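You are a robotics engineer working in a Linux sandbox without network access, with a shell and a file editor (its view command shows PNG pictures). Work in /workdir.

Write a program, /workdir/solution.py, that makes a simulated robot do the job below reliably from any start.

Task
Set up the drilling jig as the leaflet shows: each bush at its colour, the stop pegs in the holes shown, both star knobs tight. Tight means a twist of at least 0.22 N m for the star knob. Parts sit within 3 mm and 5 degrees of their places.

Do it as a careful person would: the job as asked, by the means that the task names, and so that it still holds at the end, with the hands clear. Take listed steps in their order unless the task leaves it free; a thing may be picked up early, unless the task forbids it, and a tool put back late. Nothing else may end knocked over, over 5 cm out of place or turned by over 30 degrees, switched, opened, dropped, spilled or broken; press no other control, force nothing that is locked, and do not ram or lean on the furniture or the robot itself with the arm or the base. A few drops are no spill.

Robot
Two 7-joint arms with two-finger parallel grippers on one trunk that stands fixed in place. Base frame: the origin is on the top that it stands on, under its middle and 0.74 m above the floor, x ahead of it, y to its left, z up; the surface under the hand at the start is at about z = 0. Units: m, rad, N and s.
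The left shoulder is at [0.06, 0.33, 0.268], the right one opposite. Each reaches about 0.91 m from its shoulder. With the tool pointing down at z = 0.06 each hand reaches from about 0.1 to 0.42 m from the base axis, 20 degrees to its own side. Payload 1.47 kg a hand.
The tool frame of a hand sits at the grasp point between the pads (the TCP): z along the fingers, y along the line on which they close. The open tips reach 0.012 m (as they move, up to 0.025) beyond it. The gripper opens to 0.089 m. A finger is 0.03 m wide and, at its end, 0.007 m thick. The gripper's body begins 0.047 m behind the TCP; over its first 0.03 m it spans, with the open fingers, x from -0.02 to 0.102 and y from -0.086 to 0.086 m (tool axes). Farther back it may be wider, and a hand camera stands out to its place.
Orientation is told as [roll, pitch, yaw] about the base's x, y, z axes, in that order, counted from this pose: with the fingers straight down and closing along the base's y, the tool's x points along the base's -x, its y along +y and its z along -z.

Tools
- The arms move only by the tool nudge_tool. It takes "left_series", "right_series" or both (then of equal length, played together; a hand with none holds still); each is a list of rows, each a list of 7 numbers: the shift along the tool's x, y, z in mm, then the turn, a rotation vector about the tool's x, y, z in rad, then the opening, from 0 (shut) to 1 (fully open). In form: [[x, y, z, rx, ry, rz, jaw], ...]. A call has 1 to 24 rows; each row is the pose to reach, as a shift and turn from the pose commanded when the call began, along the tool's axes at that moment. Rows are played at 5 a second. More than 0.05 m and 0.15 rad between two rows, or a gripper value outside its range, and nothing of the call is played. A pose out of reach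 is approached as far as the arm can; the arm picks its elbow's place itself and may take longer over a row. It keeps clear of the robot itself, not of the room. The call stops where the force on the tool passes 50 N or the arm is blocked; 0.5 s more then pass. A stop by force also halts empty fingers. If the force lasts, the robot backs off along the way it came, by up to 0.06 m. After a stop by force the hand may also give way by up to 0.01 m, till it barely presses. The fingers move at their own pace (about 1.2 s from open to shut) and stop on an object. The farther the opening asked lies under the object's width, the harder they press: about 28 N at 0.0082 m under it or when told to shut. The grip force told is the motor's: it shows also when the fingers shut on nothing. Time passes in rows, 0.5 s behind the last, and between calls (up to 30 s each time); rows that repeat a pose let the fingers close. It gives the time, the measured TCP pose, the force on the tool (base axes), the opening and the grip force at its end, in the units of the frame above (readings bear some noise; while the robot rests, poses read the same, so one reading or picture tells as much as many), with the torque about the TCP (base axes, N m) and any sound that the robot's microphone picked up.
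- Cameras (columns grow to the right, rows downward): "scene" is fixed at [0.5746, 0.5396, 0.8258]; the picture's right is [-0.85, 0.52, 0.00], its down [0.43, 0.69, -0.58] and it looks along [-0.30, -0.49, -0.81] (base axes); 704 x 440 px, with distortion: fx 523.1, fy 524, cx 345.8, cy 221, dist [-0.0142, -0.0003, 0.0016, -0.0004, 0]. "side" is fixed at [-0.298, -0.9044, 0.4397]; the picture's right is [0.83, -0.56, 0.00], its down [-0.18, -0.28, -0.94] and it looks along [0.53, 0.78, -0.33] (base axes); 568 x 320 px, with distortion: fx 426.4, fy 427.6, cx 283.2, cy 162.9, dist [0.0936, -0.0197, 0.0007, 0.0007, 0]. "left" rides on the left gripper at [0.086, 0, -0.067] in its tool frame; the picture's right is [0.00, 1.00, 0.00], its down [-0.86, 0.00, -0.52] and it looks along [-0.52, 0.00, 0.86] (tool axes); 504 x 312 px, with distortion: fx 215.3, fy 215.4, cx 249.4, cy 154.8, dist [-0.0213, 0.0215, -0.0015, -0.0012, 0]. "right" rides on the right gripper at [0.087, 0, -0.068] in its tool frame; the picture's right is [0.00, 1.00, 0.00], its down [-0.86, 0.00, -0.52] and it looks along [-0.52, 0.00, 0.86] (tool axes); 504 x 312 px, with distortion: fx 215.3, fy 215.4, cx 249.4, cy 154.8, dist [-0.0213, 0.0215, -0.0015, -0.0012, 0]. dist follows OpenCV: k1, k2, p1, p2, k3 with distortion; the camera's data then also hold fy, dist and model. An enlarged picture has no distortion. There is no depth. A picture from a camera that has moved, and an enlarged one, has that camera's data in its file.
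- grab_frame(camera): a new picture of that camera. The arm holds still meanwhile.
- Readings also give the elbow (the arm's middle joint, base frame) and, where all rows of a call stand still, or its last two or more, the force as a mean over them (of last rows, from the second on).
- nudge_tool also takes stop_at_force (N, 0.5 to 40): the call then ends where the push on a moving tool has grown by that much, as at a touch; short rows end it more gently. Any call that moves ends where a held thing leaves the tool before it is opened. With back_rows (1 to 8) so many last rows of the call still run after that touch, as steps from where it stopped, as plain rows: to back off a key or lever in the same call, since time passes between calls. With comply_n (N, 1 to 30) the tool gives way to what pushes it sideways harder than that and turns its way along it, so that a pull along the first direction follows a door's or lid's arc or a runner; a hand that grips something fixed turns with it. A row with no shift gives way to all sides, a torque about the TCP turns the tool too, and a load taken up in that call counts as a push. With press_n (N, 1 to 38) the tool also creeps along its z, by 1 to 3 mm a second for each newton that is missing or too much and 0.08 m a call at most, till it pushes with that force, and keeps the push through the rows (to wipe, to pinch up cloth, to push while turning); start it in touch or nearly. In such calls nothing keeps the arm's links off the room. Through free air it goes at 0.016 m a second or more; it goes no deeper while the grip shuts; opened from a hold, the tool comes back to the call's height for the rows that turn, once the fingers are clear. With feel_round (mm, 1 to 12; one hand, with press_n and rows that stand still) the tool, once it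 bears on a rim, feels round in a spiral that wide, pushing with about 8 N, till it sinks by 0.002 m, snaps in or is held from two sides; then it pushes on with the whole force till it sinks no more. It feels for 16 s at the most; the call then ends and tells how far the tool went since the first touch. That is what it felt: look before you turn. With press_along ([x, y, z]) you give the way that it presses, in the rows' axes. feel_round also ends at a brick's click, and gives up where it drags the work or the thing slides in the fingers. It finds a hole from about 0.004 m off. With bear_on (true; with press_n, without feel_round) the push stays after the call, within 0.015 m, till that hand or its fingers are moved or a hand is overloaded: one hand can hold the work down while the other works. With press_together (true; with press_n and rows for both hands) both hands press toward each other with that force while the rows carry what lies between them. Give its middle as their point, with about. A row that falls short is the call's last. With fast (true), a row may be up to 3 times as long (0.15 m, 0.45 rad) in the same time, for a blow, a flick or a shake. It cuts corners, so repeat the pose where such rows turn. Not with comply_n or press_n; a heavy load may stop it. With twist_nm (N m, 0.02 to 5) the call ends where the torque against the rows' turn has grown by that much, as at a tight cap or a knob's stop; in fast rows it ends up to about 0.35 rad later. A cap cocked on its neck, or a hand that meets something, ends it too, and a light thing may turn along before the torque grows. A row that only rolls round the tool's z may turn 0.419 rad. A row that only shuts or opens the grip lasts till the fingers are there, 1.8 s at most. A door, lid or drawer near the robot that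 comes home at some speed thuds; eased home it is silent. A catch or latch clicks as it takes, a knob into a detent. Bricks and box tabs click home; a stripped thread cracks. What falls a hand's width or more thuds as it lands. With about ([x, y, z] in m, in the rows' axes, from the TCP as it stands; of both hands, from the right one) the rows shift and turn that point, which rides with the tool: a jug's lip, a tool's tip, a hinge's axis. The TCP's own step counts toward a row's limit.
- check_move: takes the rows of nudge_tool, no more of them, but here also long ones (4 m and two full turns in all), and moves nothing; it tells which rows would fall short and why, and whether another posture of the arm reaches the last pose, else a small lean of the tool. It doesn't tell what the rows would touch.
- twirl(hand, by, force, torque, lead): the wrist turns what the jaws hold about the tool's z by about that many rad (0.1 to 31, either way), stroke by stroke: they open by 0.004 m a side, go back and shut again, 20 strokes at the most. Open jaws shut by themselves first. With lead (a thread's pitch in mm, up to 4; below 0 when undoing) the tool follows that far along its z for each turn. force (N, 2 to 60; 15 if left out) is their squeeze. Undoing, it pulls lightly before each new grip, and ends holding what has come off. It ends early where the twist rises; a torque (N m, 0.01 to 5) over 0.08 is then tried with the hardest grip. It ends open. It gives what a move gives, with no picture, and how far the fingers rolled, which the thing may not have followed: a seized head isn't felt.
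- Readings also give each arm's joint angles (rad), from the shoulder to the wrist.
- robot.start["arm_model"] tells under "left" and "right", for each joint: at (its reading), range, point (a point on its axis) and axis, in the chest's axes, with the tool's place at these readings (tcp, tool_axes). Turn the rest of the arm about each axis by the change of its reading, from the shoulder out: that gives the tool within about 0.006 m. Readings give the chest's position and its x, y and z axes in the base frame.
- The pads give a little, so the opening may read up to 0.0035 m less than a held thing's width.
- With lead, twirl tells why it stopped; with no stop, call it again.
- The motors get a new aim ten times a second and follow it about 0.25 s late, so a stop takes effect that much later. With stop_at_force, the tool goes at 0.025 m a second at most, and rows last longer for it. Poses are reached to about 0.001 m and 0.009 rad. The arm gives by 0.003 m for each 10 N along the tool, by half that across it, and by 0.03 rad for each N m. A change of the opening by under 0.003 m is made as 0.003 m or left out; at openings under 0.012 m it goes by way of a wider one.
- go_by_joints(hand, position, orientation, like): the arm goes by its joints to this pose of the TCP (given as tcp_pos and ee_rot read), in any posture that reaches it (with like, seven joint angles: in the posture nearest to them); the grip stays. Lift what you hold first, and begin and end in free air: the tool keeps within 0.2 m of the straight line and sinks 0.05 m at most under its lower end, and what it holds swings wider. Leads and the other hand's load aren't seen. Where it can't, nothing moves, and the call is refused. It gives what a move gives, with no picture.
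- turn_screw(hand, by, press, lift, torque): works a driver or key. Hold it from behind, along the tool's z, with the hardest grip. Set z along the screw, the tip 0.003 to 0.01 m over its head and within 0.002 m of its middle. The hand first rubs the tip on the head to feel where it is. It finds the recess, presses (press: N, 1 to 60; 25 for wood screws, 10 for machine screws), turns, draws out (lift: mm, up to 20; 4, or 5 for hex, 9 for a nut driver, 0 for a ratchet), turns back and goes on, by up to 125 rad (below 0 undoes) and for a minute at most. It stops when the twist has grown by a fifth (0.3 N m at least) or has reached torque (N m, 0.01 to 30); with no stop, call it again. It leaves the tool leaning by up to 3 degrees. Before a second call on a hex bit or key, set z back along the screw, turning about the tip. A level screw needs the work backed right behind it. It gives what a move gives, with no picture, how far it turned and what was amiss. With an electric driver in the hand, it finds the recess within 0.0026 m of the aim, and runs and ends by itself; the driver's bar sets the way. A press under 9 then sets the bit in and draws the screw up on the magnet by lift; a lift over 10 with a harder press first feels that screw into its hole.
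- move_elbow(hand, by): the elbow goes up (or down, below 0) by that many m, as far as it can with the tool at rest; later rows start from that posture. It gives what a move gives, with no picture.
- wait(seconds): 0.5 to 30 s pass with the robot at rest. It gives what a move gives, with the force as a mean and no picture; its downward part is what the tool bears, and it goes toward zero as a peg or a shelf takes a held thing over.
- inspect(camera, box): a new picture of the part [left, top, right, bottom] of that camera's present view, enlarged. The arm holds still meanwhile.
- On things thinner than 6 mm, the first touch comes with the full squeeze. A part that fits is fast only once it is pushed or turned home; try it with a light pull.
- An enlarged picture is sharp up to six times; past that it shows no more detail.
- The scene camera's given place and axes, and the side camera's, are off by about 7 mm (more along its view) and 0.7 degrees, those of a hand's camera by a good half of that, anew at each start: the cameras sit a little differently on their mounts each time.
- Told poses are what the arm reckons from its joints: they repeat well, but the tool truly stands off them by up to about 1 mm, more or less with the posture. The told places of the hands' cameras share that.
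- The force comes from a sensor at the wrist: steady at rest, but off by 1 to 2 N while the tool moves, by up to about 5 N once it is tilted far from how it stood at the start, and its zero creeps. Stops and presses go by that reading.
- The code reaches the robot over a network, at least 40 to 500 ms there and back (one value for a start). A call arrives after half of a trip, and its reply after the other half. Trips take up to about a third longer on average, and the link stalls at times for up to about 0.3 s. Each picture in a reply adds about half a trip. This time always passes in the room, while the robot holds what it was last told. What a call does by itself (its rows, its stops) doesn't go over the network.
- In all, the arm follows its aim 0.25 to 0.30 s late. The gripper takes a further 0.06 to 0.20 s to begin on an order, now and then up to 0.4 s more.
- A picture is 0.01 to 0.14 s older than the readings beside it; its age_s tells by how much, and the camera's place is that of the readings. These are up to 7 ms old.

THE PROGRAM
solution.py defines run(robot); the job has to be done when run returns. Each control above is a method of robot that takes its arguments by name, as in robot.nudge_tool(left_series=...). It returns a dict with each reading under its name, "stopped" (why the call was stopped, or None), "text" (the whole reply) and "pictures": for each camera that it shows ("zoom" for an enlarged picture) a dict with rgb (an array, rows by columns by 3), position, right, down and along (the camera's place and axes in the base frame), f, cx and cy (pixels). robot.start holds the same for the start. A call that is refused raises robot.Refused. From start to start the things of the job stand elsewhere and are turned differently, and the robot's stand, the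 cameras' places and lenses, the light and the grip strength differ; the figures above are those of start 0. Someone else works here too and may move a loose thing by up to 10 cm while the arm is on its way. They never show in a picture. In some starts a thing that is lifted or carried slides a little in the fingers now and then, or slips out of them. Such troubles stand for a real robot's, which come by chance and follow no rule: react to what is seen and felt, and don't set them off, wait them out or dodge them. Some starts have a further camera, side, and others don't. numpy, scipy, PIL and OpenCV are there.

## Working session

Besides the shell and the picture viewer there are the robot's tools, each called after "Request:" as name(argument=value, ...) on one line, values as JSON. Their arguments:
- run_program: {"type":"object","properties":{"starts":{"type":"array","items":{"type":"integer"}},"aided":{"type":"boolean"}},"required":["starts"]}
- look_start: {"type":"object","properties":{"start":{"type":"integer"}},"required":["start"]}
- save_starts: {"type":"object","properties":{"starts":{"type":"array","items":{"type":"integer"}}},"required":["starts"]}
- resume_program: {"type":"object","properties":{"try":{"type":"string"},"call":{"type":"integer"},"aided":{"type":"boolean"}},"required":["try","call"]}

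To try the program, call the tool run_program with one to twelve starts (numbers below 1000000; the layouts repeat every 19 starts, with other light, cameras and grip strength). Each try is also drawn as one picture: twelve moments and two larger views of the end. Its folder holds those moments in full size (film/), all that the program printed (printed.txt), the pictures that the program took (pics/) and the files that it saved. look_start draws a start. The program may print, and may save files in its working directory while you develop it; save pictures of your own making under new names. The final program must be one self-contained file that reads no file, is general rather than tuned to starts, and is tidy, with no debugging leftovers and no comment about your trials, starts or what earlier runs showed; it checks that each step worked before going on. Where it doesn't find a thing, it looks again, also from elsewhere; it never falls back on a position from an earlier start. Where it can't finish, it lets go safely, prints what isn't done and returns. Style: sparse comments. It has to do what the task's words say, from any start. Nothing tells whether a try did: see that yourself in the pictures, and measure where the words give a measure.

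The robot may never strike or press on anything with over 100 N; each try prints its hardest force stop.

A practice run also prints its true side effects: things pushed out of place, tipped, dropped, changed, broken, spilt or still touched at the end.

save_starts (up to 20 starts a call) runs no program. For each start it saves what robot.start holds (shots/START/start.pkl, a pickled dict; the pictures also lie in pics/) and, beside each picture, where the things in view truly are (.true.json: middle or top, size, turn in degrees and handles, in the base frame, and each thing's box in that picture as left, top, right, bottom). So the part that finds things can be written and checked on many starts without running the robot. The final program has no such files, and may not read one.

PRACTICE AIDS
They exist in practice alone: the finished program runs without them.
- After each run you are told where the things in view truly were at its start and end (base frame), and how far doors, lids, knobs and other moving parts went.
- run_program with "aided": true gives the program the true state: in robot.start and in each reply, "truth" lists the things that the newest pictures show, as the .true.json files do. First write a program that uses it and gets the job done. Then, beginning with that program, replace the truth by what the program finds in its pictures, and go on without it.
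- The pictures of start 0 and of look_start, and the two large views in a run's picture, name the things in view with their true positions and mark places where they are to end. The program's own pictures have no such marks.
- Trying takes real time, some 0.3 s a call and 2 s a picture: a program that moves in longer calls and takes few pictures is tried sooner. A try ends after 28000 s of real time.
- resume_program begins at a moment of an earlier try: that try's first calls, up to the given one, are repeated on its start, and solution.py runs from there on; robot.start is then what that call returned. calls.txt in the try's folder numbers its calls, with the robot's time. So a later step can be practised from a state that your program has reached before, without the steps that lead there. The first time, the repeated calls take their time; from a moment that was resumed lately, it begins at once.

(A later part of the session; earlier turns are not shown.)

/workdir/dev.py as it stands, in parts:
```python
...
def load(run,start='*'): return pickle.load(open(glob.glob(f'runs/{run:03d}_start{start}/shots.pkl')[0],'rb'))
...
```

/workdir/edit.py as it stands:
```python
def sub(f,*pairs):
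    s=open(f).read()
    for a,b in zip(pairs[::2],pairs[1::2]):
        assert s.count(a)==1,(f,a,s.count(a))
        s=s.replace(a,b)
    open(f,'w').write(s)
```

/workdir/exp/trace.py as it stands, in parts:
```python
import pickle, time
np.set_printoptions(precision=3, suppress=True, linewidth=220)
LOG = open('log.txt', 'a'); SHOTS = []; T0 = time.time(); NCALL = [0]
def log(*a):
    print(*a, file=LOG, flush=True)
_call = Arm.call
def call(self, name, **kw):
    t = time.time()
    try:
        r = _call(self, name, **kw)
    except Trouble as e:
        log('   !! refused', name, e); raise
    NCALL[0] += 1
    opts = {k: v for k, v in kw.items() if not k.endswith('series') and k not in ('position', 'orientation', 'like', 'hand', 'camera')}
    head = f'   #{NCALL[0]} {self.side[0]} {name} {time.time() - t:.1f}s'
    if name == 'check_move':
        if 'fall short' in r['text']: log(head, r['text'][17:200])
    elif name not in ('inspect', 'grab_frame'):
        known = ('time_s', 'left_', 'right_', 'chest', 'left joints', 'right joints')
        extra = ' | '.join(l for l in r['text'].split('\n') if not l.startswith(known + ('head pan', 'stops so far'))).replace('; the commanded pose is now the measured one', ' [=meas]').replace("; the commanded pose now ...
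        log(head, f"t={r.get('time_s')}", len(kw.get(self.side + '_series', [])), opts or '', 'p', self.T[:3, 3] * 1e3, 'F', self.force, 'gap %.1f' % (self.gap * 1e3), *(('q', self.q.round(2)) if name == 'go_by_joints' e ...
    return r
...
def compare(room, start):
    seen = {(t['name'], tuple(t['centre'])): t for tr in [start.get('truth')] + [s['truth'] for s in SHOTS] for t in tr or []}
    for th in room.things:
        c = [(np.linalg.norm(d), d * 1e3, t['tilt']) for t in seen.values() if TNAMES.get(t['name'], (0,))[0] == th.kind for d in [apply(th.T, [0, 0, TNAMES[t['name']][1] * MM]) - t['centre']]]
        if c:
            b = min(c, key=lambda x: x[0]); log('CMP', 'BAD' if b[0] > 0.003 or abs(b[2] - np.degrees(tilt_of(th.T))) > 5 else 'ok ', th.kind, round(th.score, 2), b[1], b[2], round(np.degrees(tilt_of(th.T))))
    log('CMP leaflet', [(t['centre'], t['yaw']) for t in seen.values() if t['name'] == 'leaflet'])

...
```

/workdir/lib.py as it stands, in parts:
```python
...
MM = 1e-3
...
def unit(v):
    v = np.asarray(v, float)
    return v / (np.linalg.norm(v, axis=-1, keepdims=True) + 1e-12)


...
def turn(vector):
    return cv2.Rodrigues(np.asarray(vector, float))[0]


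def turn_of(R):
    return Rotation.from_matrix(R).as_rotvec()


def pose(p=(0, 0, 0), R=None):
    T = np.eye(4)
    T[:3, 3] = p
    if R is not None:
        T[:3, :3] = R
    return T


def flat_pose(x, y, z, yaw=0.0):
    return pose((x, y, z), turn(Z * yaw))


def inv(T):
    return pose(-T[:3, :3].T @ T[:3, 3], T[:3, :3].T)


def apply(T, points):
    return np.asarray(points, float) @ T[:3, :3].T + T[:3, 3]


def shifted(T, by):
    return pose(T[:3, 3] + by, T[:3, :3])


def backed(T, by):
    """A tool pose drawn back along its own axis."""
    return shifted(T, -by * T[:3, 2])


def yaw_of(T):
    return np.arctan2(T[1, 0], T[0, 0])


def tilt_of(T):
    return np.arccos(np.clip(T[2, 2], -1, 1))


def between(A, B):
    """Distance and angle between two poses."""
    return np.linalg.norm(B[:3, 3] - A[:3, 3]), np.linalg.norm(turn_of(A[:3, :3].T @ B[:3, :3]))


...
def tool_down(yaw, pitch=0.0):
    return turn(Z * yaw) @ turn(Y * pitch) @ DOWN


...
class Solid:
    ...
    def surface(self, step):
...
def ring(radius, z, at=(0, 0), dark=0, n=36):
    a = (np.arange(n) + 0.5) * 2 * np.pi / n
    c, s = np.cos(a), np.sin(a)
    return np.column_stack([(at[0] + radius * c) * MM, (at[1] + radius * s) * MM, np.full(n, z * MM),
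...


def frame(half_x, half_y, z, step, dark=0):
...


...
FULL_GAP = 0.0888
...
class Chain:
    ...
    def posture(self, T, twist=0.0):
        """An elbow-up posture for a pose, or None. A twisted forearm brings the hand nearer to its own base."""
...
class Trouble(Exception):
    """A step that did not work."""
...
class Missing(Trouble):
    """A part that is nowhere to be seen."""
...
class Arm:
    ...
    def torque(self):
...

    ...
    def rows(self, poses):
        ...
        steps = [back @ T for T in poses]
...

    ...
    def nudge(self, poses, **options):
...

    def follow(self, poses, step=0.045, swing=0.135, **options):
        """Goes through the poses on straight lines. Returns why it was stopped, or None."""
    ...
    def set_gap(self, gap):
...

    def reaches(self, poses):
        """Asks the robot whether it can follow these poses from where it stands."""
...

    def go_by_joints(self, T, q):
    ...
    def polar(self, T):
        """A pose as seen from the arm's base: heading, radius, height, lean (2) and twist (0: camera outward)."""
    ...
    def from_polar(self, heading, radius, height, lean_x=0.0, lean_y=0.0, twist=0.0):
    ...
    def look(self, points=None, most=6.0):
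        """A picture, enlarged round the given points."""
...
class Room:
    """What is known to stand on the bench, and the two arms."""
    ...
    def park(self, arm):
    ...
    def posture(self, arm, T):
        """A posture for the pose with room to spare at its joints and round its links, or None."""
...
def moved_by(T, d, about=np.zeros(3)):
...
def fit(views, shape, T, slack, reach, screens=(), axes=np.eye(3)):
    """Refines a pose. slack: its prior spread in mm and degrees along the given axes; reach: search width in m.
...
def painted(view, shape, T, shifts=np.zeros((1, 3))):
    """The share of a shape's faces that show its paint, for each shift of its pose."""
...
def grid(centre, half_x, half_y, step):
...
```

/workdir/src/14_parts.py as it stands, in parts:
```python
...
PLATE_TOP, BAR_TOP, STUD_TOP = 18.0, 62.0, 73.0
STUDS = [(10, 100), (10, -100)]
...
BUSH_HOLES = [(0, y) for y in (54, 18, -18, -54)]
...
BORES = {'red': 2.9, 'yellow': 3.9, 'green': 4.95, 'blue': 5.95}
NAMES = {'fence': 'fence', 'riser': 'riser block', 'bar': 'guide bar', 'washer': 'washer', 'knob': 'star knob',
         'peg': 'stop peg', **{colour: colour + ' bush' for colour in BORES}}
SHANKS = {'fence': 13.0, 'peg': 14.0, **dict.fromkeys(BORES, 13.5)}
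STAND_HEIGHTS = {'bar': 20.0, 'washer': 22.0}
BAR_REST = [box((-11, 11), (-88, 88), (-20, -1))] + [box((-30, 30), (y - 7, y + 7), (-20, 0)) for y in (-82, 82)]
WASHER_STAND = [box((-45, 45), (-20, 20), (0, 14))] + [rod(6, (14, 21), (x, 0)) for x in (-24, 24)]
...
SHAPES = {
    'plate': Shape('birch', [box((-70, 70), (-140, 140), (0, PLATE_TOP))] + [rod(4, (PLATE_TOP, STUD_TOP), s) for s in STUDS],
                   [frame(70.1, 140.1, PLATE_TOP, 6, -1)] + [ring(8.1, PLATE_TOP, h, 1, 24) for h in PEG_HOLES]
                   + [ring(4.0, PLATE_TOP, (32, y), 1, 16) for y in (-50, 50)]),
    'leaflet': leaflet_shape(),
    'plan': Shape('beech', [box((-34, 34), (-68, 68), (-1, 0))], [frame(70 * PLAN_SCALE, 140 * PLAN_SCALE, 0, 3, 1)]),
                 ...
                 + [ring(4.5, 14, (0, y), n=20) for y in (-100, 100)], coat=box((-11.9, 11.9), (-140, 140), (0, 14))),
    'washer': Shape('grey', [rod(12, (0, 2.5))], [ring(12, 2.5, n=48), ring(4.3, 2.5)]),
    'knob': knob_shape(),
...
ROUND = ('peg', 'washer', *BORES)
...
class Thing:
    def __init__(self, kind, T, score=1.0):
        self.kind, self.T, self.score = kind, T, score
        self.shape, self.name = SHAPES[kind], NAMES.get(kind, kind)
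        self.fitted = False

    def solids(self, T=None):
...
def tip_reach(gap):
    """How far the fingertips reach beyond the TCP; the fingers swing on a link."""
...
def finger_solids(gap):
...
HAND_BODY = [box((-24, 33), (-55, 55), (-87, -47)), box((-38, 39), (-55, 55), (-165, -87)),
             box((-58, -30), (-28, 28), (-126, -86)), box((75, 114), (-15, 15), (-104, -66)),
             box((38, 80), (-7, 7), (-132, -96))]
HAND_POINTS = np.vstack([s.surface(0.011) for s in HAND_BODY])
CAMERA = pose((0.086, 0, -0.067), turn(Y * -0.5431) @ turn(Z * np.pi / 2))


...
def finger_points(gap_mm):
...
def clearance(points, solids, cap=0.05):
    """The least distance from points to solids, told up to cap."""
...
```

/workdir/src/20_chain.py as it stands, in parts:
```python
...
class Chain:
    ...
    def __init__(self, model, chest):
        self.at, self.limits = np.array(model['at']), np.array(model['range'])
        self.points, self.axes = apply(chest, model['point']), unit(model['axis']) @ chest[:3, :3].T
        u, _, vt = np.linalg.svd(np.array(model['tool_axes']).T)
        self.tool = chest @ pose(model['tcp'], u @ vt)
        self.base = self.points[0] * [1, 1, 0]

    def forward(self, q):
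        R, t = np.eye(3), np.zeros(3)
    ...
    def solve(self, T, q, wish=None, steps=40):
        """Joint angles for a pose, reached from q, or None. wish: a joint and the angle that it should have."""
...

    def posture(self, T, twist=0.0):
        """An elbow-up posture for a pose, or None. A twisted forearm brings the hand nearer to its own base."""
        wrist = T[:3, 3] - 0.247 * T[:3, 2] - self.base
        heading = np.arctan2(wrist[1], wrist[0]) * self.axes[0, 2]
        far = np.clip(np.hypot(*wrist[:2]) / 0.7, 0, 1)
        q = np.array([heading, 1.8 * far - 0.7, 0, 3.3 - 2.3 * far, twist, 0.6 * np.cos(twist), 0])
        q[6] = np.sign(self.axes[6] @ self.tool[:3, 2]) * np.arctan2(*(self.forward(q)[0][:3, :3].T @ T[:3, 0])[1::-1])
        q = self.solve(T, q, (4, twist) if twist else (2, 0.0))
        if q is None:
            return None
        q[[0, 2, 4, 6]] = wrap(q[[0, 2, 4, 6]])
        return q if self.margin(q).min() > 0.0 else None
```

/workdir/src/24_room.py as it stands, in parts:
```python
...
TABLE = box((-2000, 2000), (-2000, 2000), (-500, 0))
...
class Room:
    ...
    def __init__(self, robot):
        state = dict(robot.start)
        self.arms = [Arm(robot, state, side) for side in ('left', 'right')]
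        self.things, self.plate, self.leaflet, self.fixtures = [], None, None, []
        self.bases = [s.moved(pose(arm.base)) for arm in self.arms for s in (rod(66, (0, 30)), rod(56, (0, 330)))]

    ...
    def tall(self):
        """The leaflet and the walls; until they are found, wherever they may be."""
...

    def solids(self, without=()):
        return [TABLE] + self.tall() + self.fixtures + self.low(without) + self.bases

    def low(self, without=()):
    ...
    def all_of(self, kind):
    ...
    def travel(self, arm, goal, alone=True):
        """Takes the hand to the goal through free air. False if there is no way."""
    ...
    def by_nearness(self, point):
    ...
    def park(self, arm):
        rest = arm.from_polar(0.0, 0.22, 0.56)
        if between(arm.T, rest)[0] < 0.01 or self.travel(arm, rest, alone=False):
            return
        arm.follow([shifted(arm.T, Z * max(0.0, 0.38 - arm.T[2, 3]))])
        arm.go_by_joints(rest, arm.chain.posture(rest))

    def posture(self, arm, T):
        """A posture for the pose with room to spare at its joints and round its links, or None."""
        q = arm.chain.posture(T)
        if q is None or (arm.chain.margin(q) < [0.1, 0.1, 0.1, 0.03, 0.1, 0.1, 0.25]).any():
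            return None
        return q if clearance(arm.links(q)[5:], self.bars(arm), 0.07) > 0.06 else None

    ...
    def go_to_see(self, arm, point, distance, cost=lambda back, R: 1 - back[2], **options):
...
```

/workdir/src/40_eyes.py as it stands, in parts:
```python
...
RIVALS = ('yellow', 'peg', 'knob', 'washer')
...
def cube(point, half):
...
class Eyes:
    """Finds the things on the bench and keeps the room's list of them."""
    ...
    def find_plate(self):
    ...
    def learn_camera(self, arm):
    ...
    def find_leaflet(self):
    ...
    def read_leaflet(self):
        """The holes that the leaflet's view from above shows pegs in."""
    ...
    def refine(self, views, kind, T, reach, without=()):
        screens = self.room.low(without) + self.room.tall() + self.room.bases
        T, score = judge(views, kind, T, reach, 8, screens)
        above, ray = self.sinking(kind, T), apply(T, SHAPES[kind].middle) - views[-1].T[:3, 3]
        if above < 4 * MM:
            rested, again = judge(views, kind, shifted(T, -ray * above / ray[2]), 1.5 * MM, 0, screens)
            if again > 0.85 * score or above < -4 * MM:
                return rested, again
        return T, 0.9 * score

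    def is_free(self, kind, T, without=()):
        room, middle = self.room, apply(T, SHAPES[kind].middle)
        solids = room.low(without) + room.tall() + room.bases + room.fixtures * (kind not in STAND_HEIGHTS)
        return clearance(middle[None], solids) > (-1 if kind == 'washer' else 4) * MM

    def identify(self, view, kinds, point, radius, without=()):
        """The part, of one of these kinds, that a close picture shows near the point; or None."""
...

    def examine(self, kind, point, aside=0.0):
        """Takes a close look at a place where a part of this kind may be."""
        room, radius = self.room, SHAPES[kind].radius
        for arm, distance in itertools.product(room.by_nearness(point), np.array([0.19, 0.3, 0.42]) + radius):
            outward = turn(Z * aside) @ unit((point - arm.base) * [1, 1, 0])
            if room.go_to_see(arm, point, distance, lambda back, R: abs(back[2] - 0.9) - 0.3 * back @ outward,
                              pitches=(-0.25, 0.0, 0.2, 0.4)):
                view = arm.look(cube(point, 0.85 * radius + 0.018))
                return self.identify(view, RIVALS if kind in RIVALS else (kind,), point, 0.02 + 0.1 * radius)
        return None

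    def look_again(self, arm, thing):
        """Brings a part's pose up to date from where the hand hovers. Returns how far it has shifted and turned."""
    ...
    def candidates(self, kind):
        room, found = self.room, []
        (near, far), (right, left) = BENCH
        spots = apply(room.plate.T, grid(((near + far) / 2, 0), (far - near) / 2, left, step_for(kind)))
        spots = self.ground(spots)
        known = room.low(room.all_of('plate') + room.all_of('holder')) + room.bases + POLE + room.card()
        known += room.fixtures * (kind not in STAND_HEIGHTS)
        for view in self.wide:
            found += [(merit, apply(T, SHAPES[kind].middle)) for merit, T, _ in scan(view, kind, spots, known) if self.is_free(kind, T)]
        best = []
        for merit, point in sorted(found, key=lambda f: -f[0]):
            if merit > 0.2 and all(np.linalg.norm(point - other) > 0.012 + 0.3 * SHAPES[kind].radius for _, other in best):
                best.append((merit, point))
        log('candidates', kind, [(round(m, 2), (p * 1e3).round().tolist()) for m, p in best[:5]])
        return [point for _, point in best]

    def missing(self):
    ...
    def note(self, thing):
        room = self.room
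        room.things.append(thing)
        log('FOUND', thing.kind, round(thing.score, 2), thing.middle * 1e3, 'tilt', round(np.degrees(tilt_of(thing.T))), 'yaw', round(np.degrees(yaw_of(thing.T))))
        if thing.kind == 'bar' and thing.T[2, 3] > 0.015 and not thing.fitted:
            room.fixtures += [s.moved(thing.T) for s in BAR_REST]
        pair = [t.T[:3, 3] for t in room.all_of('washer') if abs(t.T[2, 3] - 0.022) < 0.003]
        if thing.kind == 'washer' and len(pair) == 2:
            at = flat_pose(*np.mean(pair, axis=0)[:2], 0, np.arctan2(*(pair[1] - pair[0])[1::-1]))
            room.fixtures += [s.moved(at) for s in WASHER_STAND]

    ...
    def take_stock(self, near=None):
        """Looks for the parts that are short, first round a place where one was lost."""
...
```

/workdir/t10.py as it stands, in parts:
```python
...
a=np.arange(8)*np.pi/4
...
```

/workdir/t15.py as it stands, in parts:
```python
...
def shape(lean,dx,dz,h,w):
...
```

View /workdir/runs/016_start97/film.png

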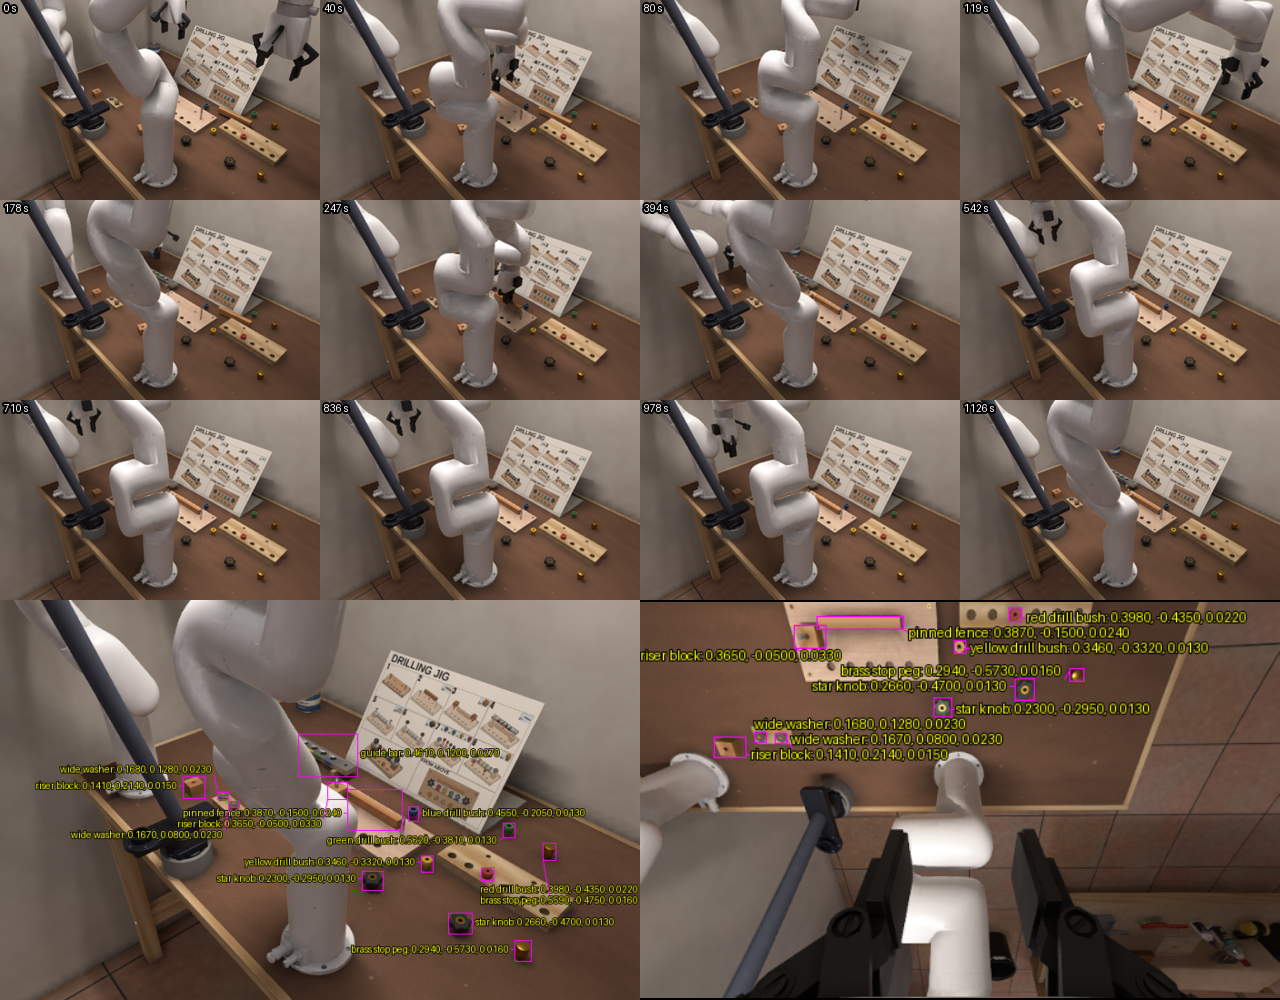

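```bash
cd /workdir && cat t18.py | head -30; cat t16.py | head -40; cat > t20.py <<'E'
import numpy as np, glob, json, pickle
def truth_all(k):
    seen={}
    for f in glob.glob(f'shots/{k}/pics/*.true.json'):
        d=json.load(open(f))
        for t in (d if isinstance(d,list) else d.get('things',[])):
            seen[(t['name'],tuple(t.get('centre',t.get('middle',[]))))]=t
    return list(seen.values())
if __name__=='__main__':
  for k in range(19):
    out=[]
    T=truth_all(k)
    for t in T:
        c=np.array(t['centre'])
        for s,b in (('L',(0.06,0.33)),('R',(0.06,-0.33))):
            d=c[:2]-b; r=np.hypot(*d)
            if r<0.205: out.append(f"{t['name'].split()[-1] if 'bush' not in t['name'] else t['name'][:6]}:{s}{r*1e3:.0f}@{np.degrees(np.arctan2(d[1],d[0])):.0f}")
    print(k,len(T),' '.join(out))
E
python3 t20.py
```

```text
from t16 import *
import json
def truth_all(st):
    T={}
    for f in glob.glob(f'shots/{st}/pics/*.true.json'):
        d=json.load(open(f)); d=d if isinstance(d,list) else d.get('things',d)
        for t in d: T[(t['name'],tuple(t['centre']))]=t
    return list(T.values())
if __name__=='__main__':
    print(json.dumps(truth_all(1)[:3])); print(open('NOTES.md').read().count('plate'))
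    for st in range(19): print(st,len(truth_all(st)),end='; ')
from t14 import *
TNAMES = {'pinned fence': ('fence', 18.5), 'riser block': ('riser', 15), 'guide bar': ('bar', 7), 'wide washer': ('washer', 1.25), 'star knob': ('knob', 12.5), 'brass stop peg': ('peg', 16), 'bush holder': ('holder', 11), **{c + ' drill bush': (c, 13.25) for c in BORES}}
def setup(run,st):
    S=load(run,st); R=pickle.load(open(f'runs/{run:03d}_start{st}/room.pkl','rb'))
    room=Room(types.SimpleNamespace(start=pickle.load(open('shots/8/start.pkl','rb')))); E=Eyes(room)
    room.plate=Thing('plate',R['plate']); room.things.append(room.plate)
    t=truth_of(S,'leaflet')[0]; room.leaflet=flat_pose(*t['centre'][:2],0,np.radians(t['yaw']+90))@pose((-.0965,0,0))
    TR={k:truth_of(S,n) for n,(k,h) in TNAMES.items()}
    return S,room,E,TR
def true_thing(k,t):
    h=[v[1] for v in TNAMES.values() if v[0]==k][0]; yaw=np.radians(t['yaw'])+(np.pi/2 if k in('fence','bar','holder') else 0)
    return Thing(k,flat_pose(*t['centre'][:2],t['centre'][2]-h*MM,yaw))
if __name__=='__main__':
  lib.log=lambda *a:None
  for st in map(int,sys.argv[2:]):
    S,room,E,TR=setup(int(sys.argv[1]),st); E.wide=[sv(s) for s in S if s['tag']=='glance.overview'][:8]; out=[]
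    for k in COUNTS:
        t0=time.time(); c=E.candidates(k)
        r=[next((i for i,p in enumerate(c) if np.linalg.norm(p[:2]-t['centre'][:2])<0.022),None) for t in TR[k]]
        out.append(f'{k}{r}/{len(c)} {time.time()-t0:.0f}s')
        for t in TR[k]: E.note(true_thing(k,t))
    print(st,' '.join(out))
0 16 block:L123@-81 washer:L135@20 peg:R173@-35 washer:L113@-1 knob:R111@67 knob:R164@8
1 16 red dr:R156@4 block:L123@-36 washer:L167@22 washer:L161@5 peg:R204@-35 knob:R93@-52
2 16 block:L141@-55 knob:R174@12
3 16 
4 16 fence:R200@-28
5 16 block:R193@30 block:L204@-64
6 16 fence:R195@61 block:L170@-40 washer:L159@47
7 16 fence:R173@-5
8 16 block:L137@-53 peg:R174@5 block:L158@-17 washer:L120@32 knob:R146@51
9 16 washer:L102@22 peg:R107@22 block:L112@-48 washer:L109@-4 knob:R130@41
10 16 fence:R171@53 block:L205@-30 block:L156@-63 holder:L168@45
11 16 fence:R150@25 block:L152@-55
12 16 block:L174@-47 washer:L153@10 washer:L136@-8 peg:R153@10 knob:R126@51
13 16 washer:L149@43 washer:L136@24 knob:R168@53
14 16 washer:L110@25 washer:L127@3 peg:R168@17 knob:R175@45
15 16 fence:R142@22 block:L124@-62
16 16 fence:R196@61 block:L138@-12 block:L166@23
17 16 peg:R205@25 block:L191@-63 knob:R204@56
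18 16 block:L125@-84 knob:R163@36
```

```bash
cd /workdir && grep -h "check_move" runs/016_start9*/log.txt | cut -c1-260 | sed -E 's/^ *#[0-9]+ //' | sort | uniq -c | sort -rn | head -8; grep -rh "posture" runs/00[3-8]*/printed.txt runs/00[3-8]*/log.txt 2>/dev/null | cut -c1-600 | head -5; ls exp
```

```text
left hand would fall short: row 2 (row 2: the arm is stretched; short by 0.414 m and 0.0 rad; no clear posture reaches the last pose from here)
std 0 0.15 right hand would fall short: row 3 (row 3: joint 2, 4 at its end (1 is at the shoulder); short by 0.046 m and 0.0 rad; another posture of the arm reaches the last pose)
std 0 0.12 right hand would fall short: row 2, 3 (row 2: the arm would meet the robot's body; short by 0.006 m and 0.0 rad; no clear posture reaches the last pose from here; it does with the tool turned by [0.035, 0.262, 0.0] rad about the base axes)
std 0 0.093 right hand would fall short: row 2, 3 (row 2: the arm would meet the robot's body; short by 0.036 m and 0.0 rad; no clear posture reaches the last pose from here)
std 0.3 0.093 right hand would fall short: row 3 (row 3: the arm would meet the robot's body; short by 0.079 m and 0.0 rad; no clear posture reaches the last pose from here; it does with the tool turned by [0.314, -0.401, -0.157] rad about the base axes)
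base.py
e1.py
e2.py
e3.py
e4.py
e5.py
e6.py
e6r.py
e7.py
e8.py
old_handle.py
trace.py
```

```bash
cd /workdir && cat > exp/e9.py <<'E'
import re
def ask(arm, poses):
    t = arm.robot.check_move(**arm.rows(poses))['text']
    m = re.search(r'row (\d+)[^(]*\(row \d+: ([^;]*);', t)
    return (int(m.group(1)) - 1, m.group(2)) if m else (None, t[:60])
def run(robot):
    room = Room(robot); out = []
    for arm in room.arms:
        arm.follow([shifted(arm.T, Z * max(0.0, 0.37 - arm.T[2, 3]))])
    for arm in room.arms: room.park(arm)
    l, arm = room.arms
    def P(r, z, psi, lean, h=0.0): return pose(arm.base + turn(Z * h) @ [r, 0, z], tool_down(h + np.pi + psi, -lean))
    rs = np.arange(0.21, 0.08, -0.006)
    for psi in (0, 0.45, -0.45, 0.8, -0.8, 1.57, 2.3):
        for lean in (0, 0.15, 0.3, 0.45, 0.6) if abs(psi) < 1 else (0,):
            T = P(0.21, 0.13, psi, lean); q = arm.chain.posture(T)
            try: arm.go_by_joints(T, q)
            except Trouble as e: log(psi, lean, e); continue
            for z, gap in ((0.03, 0.05), (0.03, 0.03), (0.045, 0.036), (0.11, 0.036)):
                arm.opening = gap
                i, why = ask(arm, [P(r, z, psi, lean) for r in rs])
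                out.append(('own', psi, lean, z, gap, None if i is None else rs[i], why)); log(*out[-1])
            arm.opening = FULL_GAP
    for twist in (0, 1.5, -1.5, 2.4):
        T = pose((0.3, 0.05, 0.2), tool_down(1.2 + np.pi + twist)); q = arm.chain.posture(T)
        arm.go_by_joints(T, q); arm.opening = 0.05
        for h in (-1.3, -0.8, -0.3, 0.2):
            for z in (0.03, 0.15, 0.3):
                ds = np.arange(0.32, 0.1, -0.01)
                i, why = ask(arm, [pose(l.base + turn(Z * h) @ [d, 0, z], T[:3, :3]) for d in ds])
                out.append(('other', twist, h, z, None if i is None else ds[i], why)); log(*out[-1])
        arm.opening = FULL_GAP
    pickle.dump(out, open('out.pkl', 'wb'))
E
./mk exp/trace.py exp/e9.py
```

```text
2019 solution.py
```

Request:
run_program(starts=[99])

```text
start 99: the program ran to its end; ended at 88 s after 193 calls; force stops 0; side effects: none; picture: runs/017_start99/film.png
truly, at the start (base frame, m): pinned fence middle [0.236, -0.424, 0.019], turned -86.0 degrees; red drill bush middle [0.514, -0.281, 0.013], turned 153.0 degrees; yellow drill bush middle [0.398, -0.196, 0.022], turned 117.0 degrees; green drill bush middle [0.398, -0.275, 0.022], turned -90.0 degrees; blue drill bush middle [0.482, -0.178, 0.013], turned 72.0 degrees; guide bar middle [0.437, 0.304, 0.027], turned -84.0 degrees; riser block middle [0.298, 0.442, 0.015], turned 164.0 degrees; wide washer middle [0.288, 0.333, 0.023], turned -107.0 degrees; brass stop peg middle [0.539, -0.425, 0.016], turned 8.0 degrees; riser block middle [0.138, 0.051, 0.015], turned -70.0 degrees; wide washer middle [0.275, 0.287, 0.023], turned -107.0 degrees; brass stop peg middle [0.569, -0.325, 0.016], turned 87.0 degrees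; star knob middle [0.241, -0.142, 0.013], turned -128.0 degrees; star knob middle [0.252, -0.224, 0.013], turned -59.0 degrees; bush holder middle [0.422, -0.255, 0.011], turned -90.0 degrees; leaflet middle [0.62, 0.022, 0.133], turned -93.0 degrees
truly, at the end (base frame, m): pinned fence middle [0.236, -0.424, 0.019], turned -86.0 degrees; red drill bush middle [0.514, -0.281, 0.013], turned 153.0 degrees; yellow drill bush middle [0.398, -0.196, 0.022], turned 117.0 degrees; green drill bush middle [0.398, -0.275, 0.022], turned -90.0 degrees; blue drill bush middle [0.482, -0.178, 0.013], turned 72.0 degrees; guide bar middle [0.437, 0.304, 0.027], turned -84.0 degrees; riser block middle [0.298, 0.442, 0.015], turned 164.0 degrees; wide washer middle [0.288, 0.333, 0.023], turned -107.0 degrees; brass stop peg middle [0.539, -0.425, 0.016], turned 8.0 degrees; riser block middle [0.138, 0.051, 0.015], turned -70.0 degrees; wide washer middle [0.275, 0.287, 0.023], turned -107.0 degrees; brass stop peg middle [0.569, -0.325, 0.016], turned 87.0 degrees; star knob middle [0.241, -0.142, 0.013], turned -128.0 degrees; star knob middle [0.252, -0.224, 0.013], turned -59.0 degrees; washer holder middle [0.282, 0.31, 0.013], turned -107.0 degrees; leaflet middle [0.62, 0.022, 0.133], turned -93.0 degrees
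```

```bash
cd /workdir && python3 - <<'E'
import pickle,itertools
o=pickle.load(open('runs/017_start99/out.pkl','rb'))
ab=lambda w:{'the arm would meet the robot\'s body':'B','the arm would meet the other arm':'O'}.get(w,'J' if 'at its end' in w else 'P' if 'posture' in w else w[:12])
for k,g in itertools.groupby([x for x in o if x[0]=='own'],key=lambda x:x[1:3]):
    print('psi,lean',k,' '.join(f"z{x[3]*1e3:.0f}/g{x[4]*1e3:.0f}:{(x[5] or 0)*1e3:.0f}{ab(x[6])}" for x in g))
for k,g in itertools.groupby([x for x in o if x[0]=='other'],key=lambda x:x[1:3]):
    print('twist,h',k,' '.join(f"z{x[3]*1e3:.0f}:{(x[4] or 0)*1e3:.0f}{ab(x[5])}" for x in g))
E
grep -v "#\|^own\|^other" runs/017_start99/log.txt | head
```

```text
psi,lean (0, 0) z30/g50:174B z30/g30:174B z45/g36:168J z110/g36:126J
psi,lean (0, 0.15) z30/g50:132J z30/g30:132J z45/g36:120J z110/g36:108B
psi,lean (0, 0.3) z30/g50:96B z30/g30:96B z45/g36:96B z110/g36:90B
psi,lean (0, 0.45) z30/g50:84B z30/g30:84B z45/g36:84J z110/g36:0every row is
psi,lean (0, 0.6) z30/g50:0every row is z30/g30:0every row is z45/g36:84B z110/g36:0every row is
psi,lean (0.45, 0) z30/g50:174B z30/g30:174B z45/g36:168J z110/g36:126J
psi,lean (0.45, 0.15) z30/g50:138B z30/g30:138B z45/g36:126J z110/g36:108B
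psi,lean (0.45, 0.3) z30/g50:102B z30/g30:102B z45/g36:108B z110/g36:96B
psi,lean (0.45, 0.45) z30/g50:102B z30/g30:102B z45/g36:108B z110/g36:90B
psi,lean (0.45, 0.6) z30/g50:102B z30/g30:102B z45/g36:108B z110/g36:90B
psi,lean (-0.45, 0) z30/g50:174B z30/g30:174B z45/g36:168J z110/g36:126J
psi,lean (-0.45, 0.15) z30/g50:138B z30/g30:138B z45/g36:126J z110/g36:108B
psi,lean (-0.45, 0.3) z30/g50:102B z30/g30:102B z45/g36:108B z110/g36:96B
psi,lean (-0.45, 0.45) z30/g50:102B z30/g30:102B z45/g36:108B z110/g36:96B
psi,lean (-0.45, 0.6) z30/g50:102B z30/g30:102B z45/g36:108B z110/g36:96B
psi,lean (0.8, 0) z30/g50:174B z30/g30:174B z45/g36:168J z110/g36:126J
psi,lean (0.8, 0.15) z30/g50:144B z30/g30:144B z45/g36:132J z110/g36:108B
psi,lean (0.8, 0.3) z30/g50:120B z30/g30:120B z45/g36:126B z110/g36:108B
psi,lean (0.8, 0.45) z30/g50:120B z30/g30:120B z45/g36:126B z110/g36:108B
psi,lean (0.8, 0.6) z30/g50:120B z30/g30:120B z45/g36:126B z110/g36:114B
psi,lean (-0.8, 0) z30/g50:174B z30/g30:174B z45/g36:168J z110/g36:126J
psi,lean (-0.8, 0.15) z30/g50:144B z30/g30:144B z45/g36:138J z110/g36:114B
psi,lean (-0.8, 0.3) z30/g50:120B z30/g30:120B z45/g36:126B z110/g36:114B
psi,lean (-0.8, 0.45) z30/g50:120B z30/g30:120B z45/g36:126B z110/g36:114B
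psi,lean (-0.8, 0.6) z30/g50:120B z30/g30:120B z45/g36:126B z110/g36:114B
psi,lean (1.57, 0) z30/g50:174B z30/g30:174B z45/g36:168J z110/g36:150B
psi,lean (2.3, 0) z30/g50:174B z30/g30:174B z45/g36:168J z110/g36:126J
twist,h (0, -1.3) z30:160O z150:170O z300:170O
twist,h (0, -0.8) z30:140B z150:150O z300:140O
twist,h (0, -0.3) z30:160B z150:140O z300:270O
twist,h (0, 0.2) z30:320the arm is s z150:320the arm is s z300:320the arm is s
twist,h (1.5, -1.3) z30:160O z150:180O z300:180O
twist,h (1.5, -0.8) z30:150B z150:200O z300:160O
twist,h (1.5, -0.3) z30:170B z150:160O z300:270O
twist,h (1.5, 0.2) z30:320the arm is s z150:320the arm is s z300:320the arm is s
twist,h (-1.5, -1.3) z30:160O z150:170O z300:150O
twist,h (-1.5, -0.8) z30:120O z150:140O z300:0every row is
twist,h (-1.5, -0.3) z30:120B z150:120O z300:270O
twist,h (-1.5, 0.2) z30:320the arm is s z150:320the arm is s z300:320the arm is s
twist,h (2.4, -1.3) z30:160O z150:190O z300:180O
twist,h (2.4, -0.8) z30:150B z150:140O z300:130O
twist,h (2.4, -0.3) z30:120B z150:150O z300:270O
twist,h (2.4, 0.2) z30:320the arm is s z150:320the arm is s z300:320the arm is s
```

```bash
cd /workdir && grep ">> seen washer" runs/016_start99/log.txt; python3 sheet.py runs/016_start99 "[55,61,68,84,85,86,87,88,93,95,96,97]" 4 400
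```

```text
>> seen washer 0.43 0.89 [-0.017 -0.003  0.877] 0.2 0.0
>> seen washer 0.46 0.91 [0.022 0.019 1.585] 0.2 0.0
113
```

View /workdir/tmp/a.png

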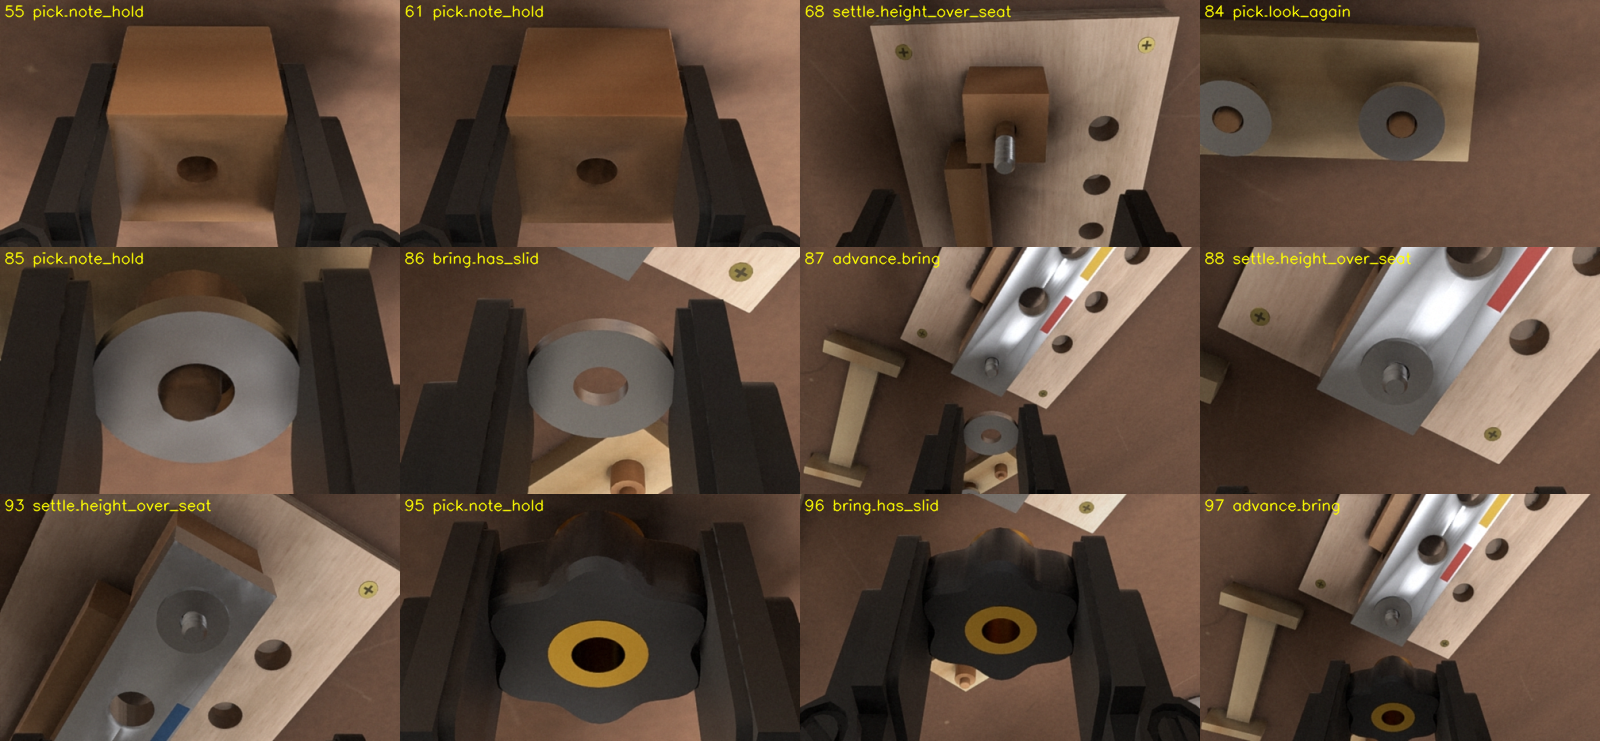

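```bash
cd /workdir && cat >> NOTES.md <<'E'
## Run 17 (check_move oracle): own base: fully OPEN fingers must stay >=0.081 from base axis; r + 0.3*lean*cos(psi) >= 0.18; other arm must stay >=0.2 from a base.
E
python3 - <<'E'
from edit import sub
sub('src/14_parts.py', "[ring(12, 2.5, n=48), ring(4.3, 2.5)])", "[ring(12, 2.5, n=48), ring(12, 0), ring(4.3, 2.5, n=24)])")
sub('src/20_chain.py', "        self.base = self.points[0] * [1, 1, 0]\n", "        self.base = self.points[0] * [1, 1, 0]\n        self.spin = np.sign(self.axes[6] @ self.tool[:3, 2])\n",
    "q[6] = np.sign(self.axes[6] @ self.tool[:3, 2]) * np.arctan2", "q[6] = self.spin * np.arctan2",
    '''    def posture(self, T, twist=0.0):
        """An elbow-up posture for a pose, or None. A twisted forearm brings the hand nearer to its own base."""''',
    '''    def posture(self, T):
        """An elbow-up posture for a pose, or None."""''',
    "3.3 - 2.3 * far, twist, 0.6 * np.cos(twist), 0])", "3.3 - 2.3 * far, 0, 0.6, 0])",
    "q = self.solve(T, q, (4, twist) if twist else (2, 0.0))", "q = self.solve(T, q, (2, 0.0))")
sub('src/24_room.py', '''        rest = arm.from_polar(0.0, 0.22, 0.56)
        if between(arm.T, rest)[0] < 0.01 or self.travel(arm, rest, alone=False):
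            return
        arm.follow([shifted(arm.T, Z * max(0.0, 0.38 - arm.T[2, 3]))])
        arm.go_by_joints(rest, arm.chain.posture(rest))

    def posture(self, arm, T):
        """A posture for the pose with room to spare at its joints and round its links, or None."""
        q = arm.chain.posture(T)
''', '''        rest = arm.from_polar(0.0, 0.14, 0.56)
        if between(arm.T, rest)[0] < 0.01 or self.travel(arm, rest, alone=False):
            return
        arm.follow([shifted(arm.aim, Z * max(0.0, 0.38 - arm.T[2, 3]))], step=0.02, stop_at_force=8)
        if arm.T[2, 3] < 0.3 or arm.go_by_joints(rest, arm.chain.posture(rest)):
            raise Trouble(f'the {arm.side} arm cannot get out of the way')

    def keeps_off_bases(self, arm, T):
        """Whether the robot lets the hand come so near to its two bases."""
        tips = apply(T, OPEN_TIPS)
        own, other = (np.linalg.norm((tips - a.base)[:, :2], axis=1).min() for a in (arm, self.other(arm)))
        wrist = np.linalg.norm((T[:3, 3] - 0.3 * T[:3, 2] - arm.base)[:2])
        return other > 0.15 and (T[2, 3] > 0.4 or (own > 0.083 and wrist > 0.184 - 0.4 * max(T[2, 3] - 0.04, 0)))

    def posture(self, arm, T):
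        """A posture for the pose with room to spare at its joints and round its links, or None."""
        q = arm.chain.posture(T) if self.keeps_off_bases(arm, T) else None
''', "[0.1, 0.1, 0.1, 0.03, 0.1, 0.1, 0.25]", "[0.1, 0.03, 0.1, 0.01, 0.1, 0.1, 0.25]",
  "self.things, self.plate, self.leaflet, self.fixtures = [], None, None, []", "self.things, self.plate, self.leaflet, self.stands = [], None, None, {}",
  '''    def solids(self, without=()):
        return [TABLE] + self.tall() + self.fixtures + self.low(without) + self.bases
''', '''    def fixtures(self):
        return [s for solids in self.stands.values() for s in solids]

    def solids(self, without=()):
        return [TABLE] + self.tall() + self.fixtures() + self.low(without) + self.bases
''')
sub('src/14_parts.py', "CAMERA = pose((0.086, 0, -0.067), turn(Y * -0.5431) @ turn(Z * np.pi / 2))\n", "OPEN_TIPS = np.array([(x, y, 0.01) for x in (-0.016, 0.016) for y in (-0.052, -0.044, 0.044, 0.052)])\n")
sub('src/40_eyes.py', "room.bases + room.fixtures * (kind", "room.bases + room.fixtures() * (kind", "known += room.fixtures * (kind", "known += room.fixtures() * (kind",
  "room.fixtures += [s.moved(thing.T) for s in BAR_REST]", "room.stands['bar'] = [s.moved(thing.T) for s in BAR_REST]",
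  "room.fixtures += [s.moved(at) for s in WASHER_STAND]", "room.stands['washer'] = [s.moved(at) for s in WASHER_STAND]",
  "thing.T[2, 3] > 0.015 and not thing.fitted:", "abs(thing.T[2, 3] - STAND_HEIGHTS['bar'] * MM) < 0.003 and 'bar' not in room.stands:",
  "if again > 0.85 * score or above < -4 * MM:", "if again > 0.85 * score or above < -1.5 * MM:",
  '''    def examine(self, kind, point, aside=0.0):
        """Takes a close look at a place where a part of this kind may be."""
        room, radius = self.room, SHAPES[kind].radius
        for arm, distance in itertools.product(room.by_nearness(point), np.array([0.19, 0.3, 0.42]) + radius):
            outward = turn(Z * aside) @ unit((point - arm.base) * [1, 1, 0])
            if room.go_to_see(arm, point, distance, lambda back, R: abs(back[2] - 0.9) - 0.3 * back @ outward,
                              pitches=(-0.25, 0.0, 0.2, 0.4)):
                view = arm.look(cube(point, 0.85 * radius + 0.018))
                return self.identify(view, RIVALS if kind in RIVALS else (kind,), point, 0.02 + 0.1 * radius)
        return None
''', '''    def come_close(self, point, radius, aside):
        """The arm whose camera now looks at the point from near by, or None."""
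        for arm, distance in itertools.product(self.room.by_nearness(point), np.array([0.19, 0.3, 0.42]) + radius):
            outward = turn(Z * aside) @ unit((point - arm.base) * [1, 1, 0])
            if self.room.go_to_see(arm, point, distance, lambda back, R: abs(back[2] - 0.9) - 0.3 * back @ outward,
                                   pitches=(-0.25, 0.0, 0.2, 0.4)):
                return arm
        return None

    def examine(self, kind, point, aside=0.0):
        """Takes a close look at a place where a part of this kind may be."""
        radius = SHAPES[kind].radius
        arm = self.come_close(point, radius, aside)
        return arm and self.identify(arm.look(cube(point, 0.85 * radius + 0.018)), RIVALS if kind in RIVALS else (kind,),
                                     point, 0.02 + 0.1 * radius)
''')
E
grep -n "CAMERA" src/*.py t1[4-9].py dev.py | head
cat > src/50_grips.py <<'E'
# ---------------------------------------------------------------- grips

# Per kind, in mm: width between the pads, height of the grip on the part, its usual and its least depth from the tips.
HOLDS = {'fence': (18, 27, 9, 4), 'riser': (36, 22, 12, 5), 'bar': (38, 7, 6, 4), 'washer': (24, 1.25, 3.25, 0.3),
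         'knob': (35, 18.5, 9.5, 4), 'peg': (22, 23, 6.5, 3), **dict.fromkeys(BORES, (22, 20, 4.8, 3))}
TURNS = {'fence': 2, 'bar': 1, 'riser': 4, 'knob': 6}
# In mm above its seat: where a part first meets what it goes into or onto, and where the fingers may let go of it.
ENTRIES = {'riser': STUD_TOP - PLATE_TOP, 'bar': STUD_TOP - 48, 'washer': STUD_TOP - BAR_TOP,
           'knob': STUD_TOP - BAR_TOP - 2.5, **SHANKS}
EARLY = {'washer': 6, 'peg': 7, **dict.fromkeys(BORES, 7)}
REGRIP_COST, PASS_COST = 1.6, 3.5


class Grip:
    """A tool pose in the part's frame. The part's point centre lies deep from the tips and across from the pads' middle."""

    def __init__(self, cost, width, R, centre, deep, across=0.0):
        self.cost, self.width = cost, width * MM
        self.T = pose(np.array(centre) * MM - R @ [across * MM, 0, tip_reach(self.width) - deep * MM], R)


def lean_of(grasp):
    """The angle between the tool's axis and the part's."""
    return np.pi - tilt_of(grasp)


def variants(kind, T):
    n = TURNS.get(kind, 24)
    return [T @ flat_pose(0, 0, 0, 2 * np.pi * k / n) for k in range(n)]


def upper_grips(kind):
    """Grips that leave the part's underside free."""
    width, height, usual, least = HOLDS[kind]
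    leans = [0.0] + [s * lean for lean in (0.15, 0.3, 0.45, 0.65, 0.9) for s in (-1, 1)]
    offsets = {'riser': (0, -8, 8, -15, 15), 'fence': (0,), 'bar': (0,)}.get(kind, (0, -8, 8))
    yaws = {'fence': (np.pi / 2,), 'bar': (np.pi / 2, -np.pi / 2)}.get(kind, (0.0,))
    places = (0, -25, 25, -50, 50) if kind in ('fence', 'bar') else (0,)
    return [Grip(2 * abs(lean) + abs(across) / 35 + abs(along) / 45 + 0.4 * (deep < usual),
                 width, tool_down(yaw, lean), (0, along, height), deep, across)
            for lean, across, yaw, along, deep in itertools.product(leans, offsets, yaws, places, (usual, least))]


def lower_grips(kind):
    """Grips on a part that has tipped, which leave its top free for the other hand."""
    if kind == 'fence':
        return [Grip(0.3 * abs(lean), width, R @ turn(Z * flip) @ turn(Y * lean), (0, along, height), deep)
                for width, R, height, deep in ((24, turn(Y * np.pi / 2) @ turn(Z * np.pi / 2), 25, 5), (18, turn(Z * np.pi / 2), 17, 5))
                for flip in (0, np.pi) for along in (-25, 25) for lean in (0, -0.3, 0.3)]
    if kind in ('bar', 'washer'):
        return []
    width, height, deep = (36, 7, 8) if kind == 'riser' else (16, 5, 5)
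    grips = [Grip(0.0, width, turn(Y * lean), (0, 0, height), deep) for lean in (0, -0.3, 0.3)]
    return grips + [Grip(abs(lean - 1.45), width, tool_down(0, s * lean), (0, 0, height), deep, s * across)
                    for s in (-1, 1) for lean, across in ((1.34, 10), (1.57, 10), (1.9, 10), (2.2, 10))]


GRIPS = {kind: sorted(upper_grips(kind), key=lambda grip: grip.cost) for kind in HOLDS}
PASSES = {kind: lower_grips(kind) for kind in HOLDS}


def hand_room(T, gap, solids):
    """Free space round the hand at a pose and on its way there; the body counts as needing 5 mm more."""
    fingers, least = finger_points(round(gap / MM)), 0.012
    for at in (T, backed(T, 0.02), backed(T, 0.05), shifted(T, Z * 0.02)):
        least = min(clearance(apply(at, fingers), solids, least), clearance(apply(at, HAND_POINTS), solids, least + 0.005) - 0.005)
        if least < 0:
            break
    return least


class Planner:
    """Chooses the arm, the grip and the places for a part."""

    def __init__(self, room):
        self.room, self.chance = room, np.random.default_rng(0)

    def stands(self, arm, poses, tool, gaps, without):
        """(cost, part's pose, opening) for those of the part's poses at which the arm can hold it so, best first."""
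        room, likely, sure = self.room, [], []
        for T in poses:
            at = T @ tool
            _, radius, _, lean_x, lean_y, twist = arm.polar(at)
            lean = np.hypot(lean_x, lean_y)
            if abs(twist) < 2.7 and lean < 1.15 and radius < 0.76 and room.keeps_off_bases(arm, at) \
                    and min(apply(at, finger_points(round(gaps[0] / MM)))[:, 2].min() + 4.3 * MM, apply(at, HAND_POINTS)[:, 2].min()) > 5 * MM:
                likely.append((0.5 * lean + 0.1 * (twist / 2) ** 4 + 2 * max(0.0, radius - 0.45), T))
        solids = [s for s in room.solids([without])[1:] if s.distance(poses[0][:3, 3]) < 0.3] if likely else []
        for least, T in sorted(likely, key=lambda option: option[0]) + [(np.inf, None)]:
            sure.sort(key=lambda option: option[0])
            while sure and sure[0][0] < least + 0.05:
                option = sure.pop(0)
                if all(room.posture(arm, backed(option[1] @ tool, by)) is not None for by in (0.0, 0.05)):
                    yield option
            if T is not None:
                free = [(hand_room(T @ tool, gap, solids), gap) for gap in gaps]
                sure += sorted((least + 1.2 * np.exp(-f / 0.002) + 30 * (max(gaps) - gap), T, gap) for f, gap in free if f > 0.7 * MM)[:1]

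    def picks(self, arm, thing, grip, T=None):
        return self.stands(arm, variants(thing.kind, thing.T if T is None else T), grip.T,
                           (grip.width + 0.008, grip.width + 0.014), thing)

    def places(self, arm, thing, tool, width, T):
        return self.stands(arm, variants(thing.kind, T), tool, (width + 0.006,), thing)

    def seats(self, arm, thing, tool, width, goal):
        """Ways to put the part in its seat with this grasp. A knob has to be held squarely, to be turned."""
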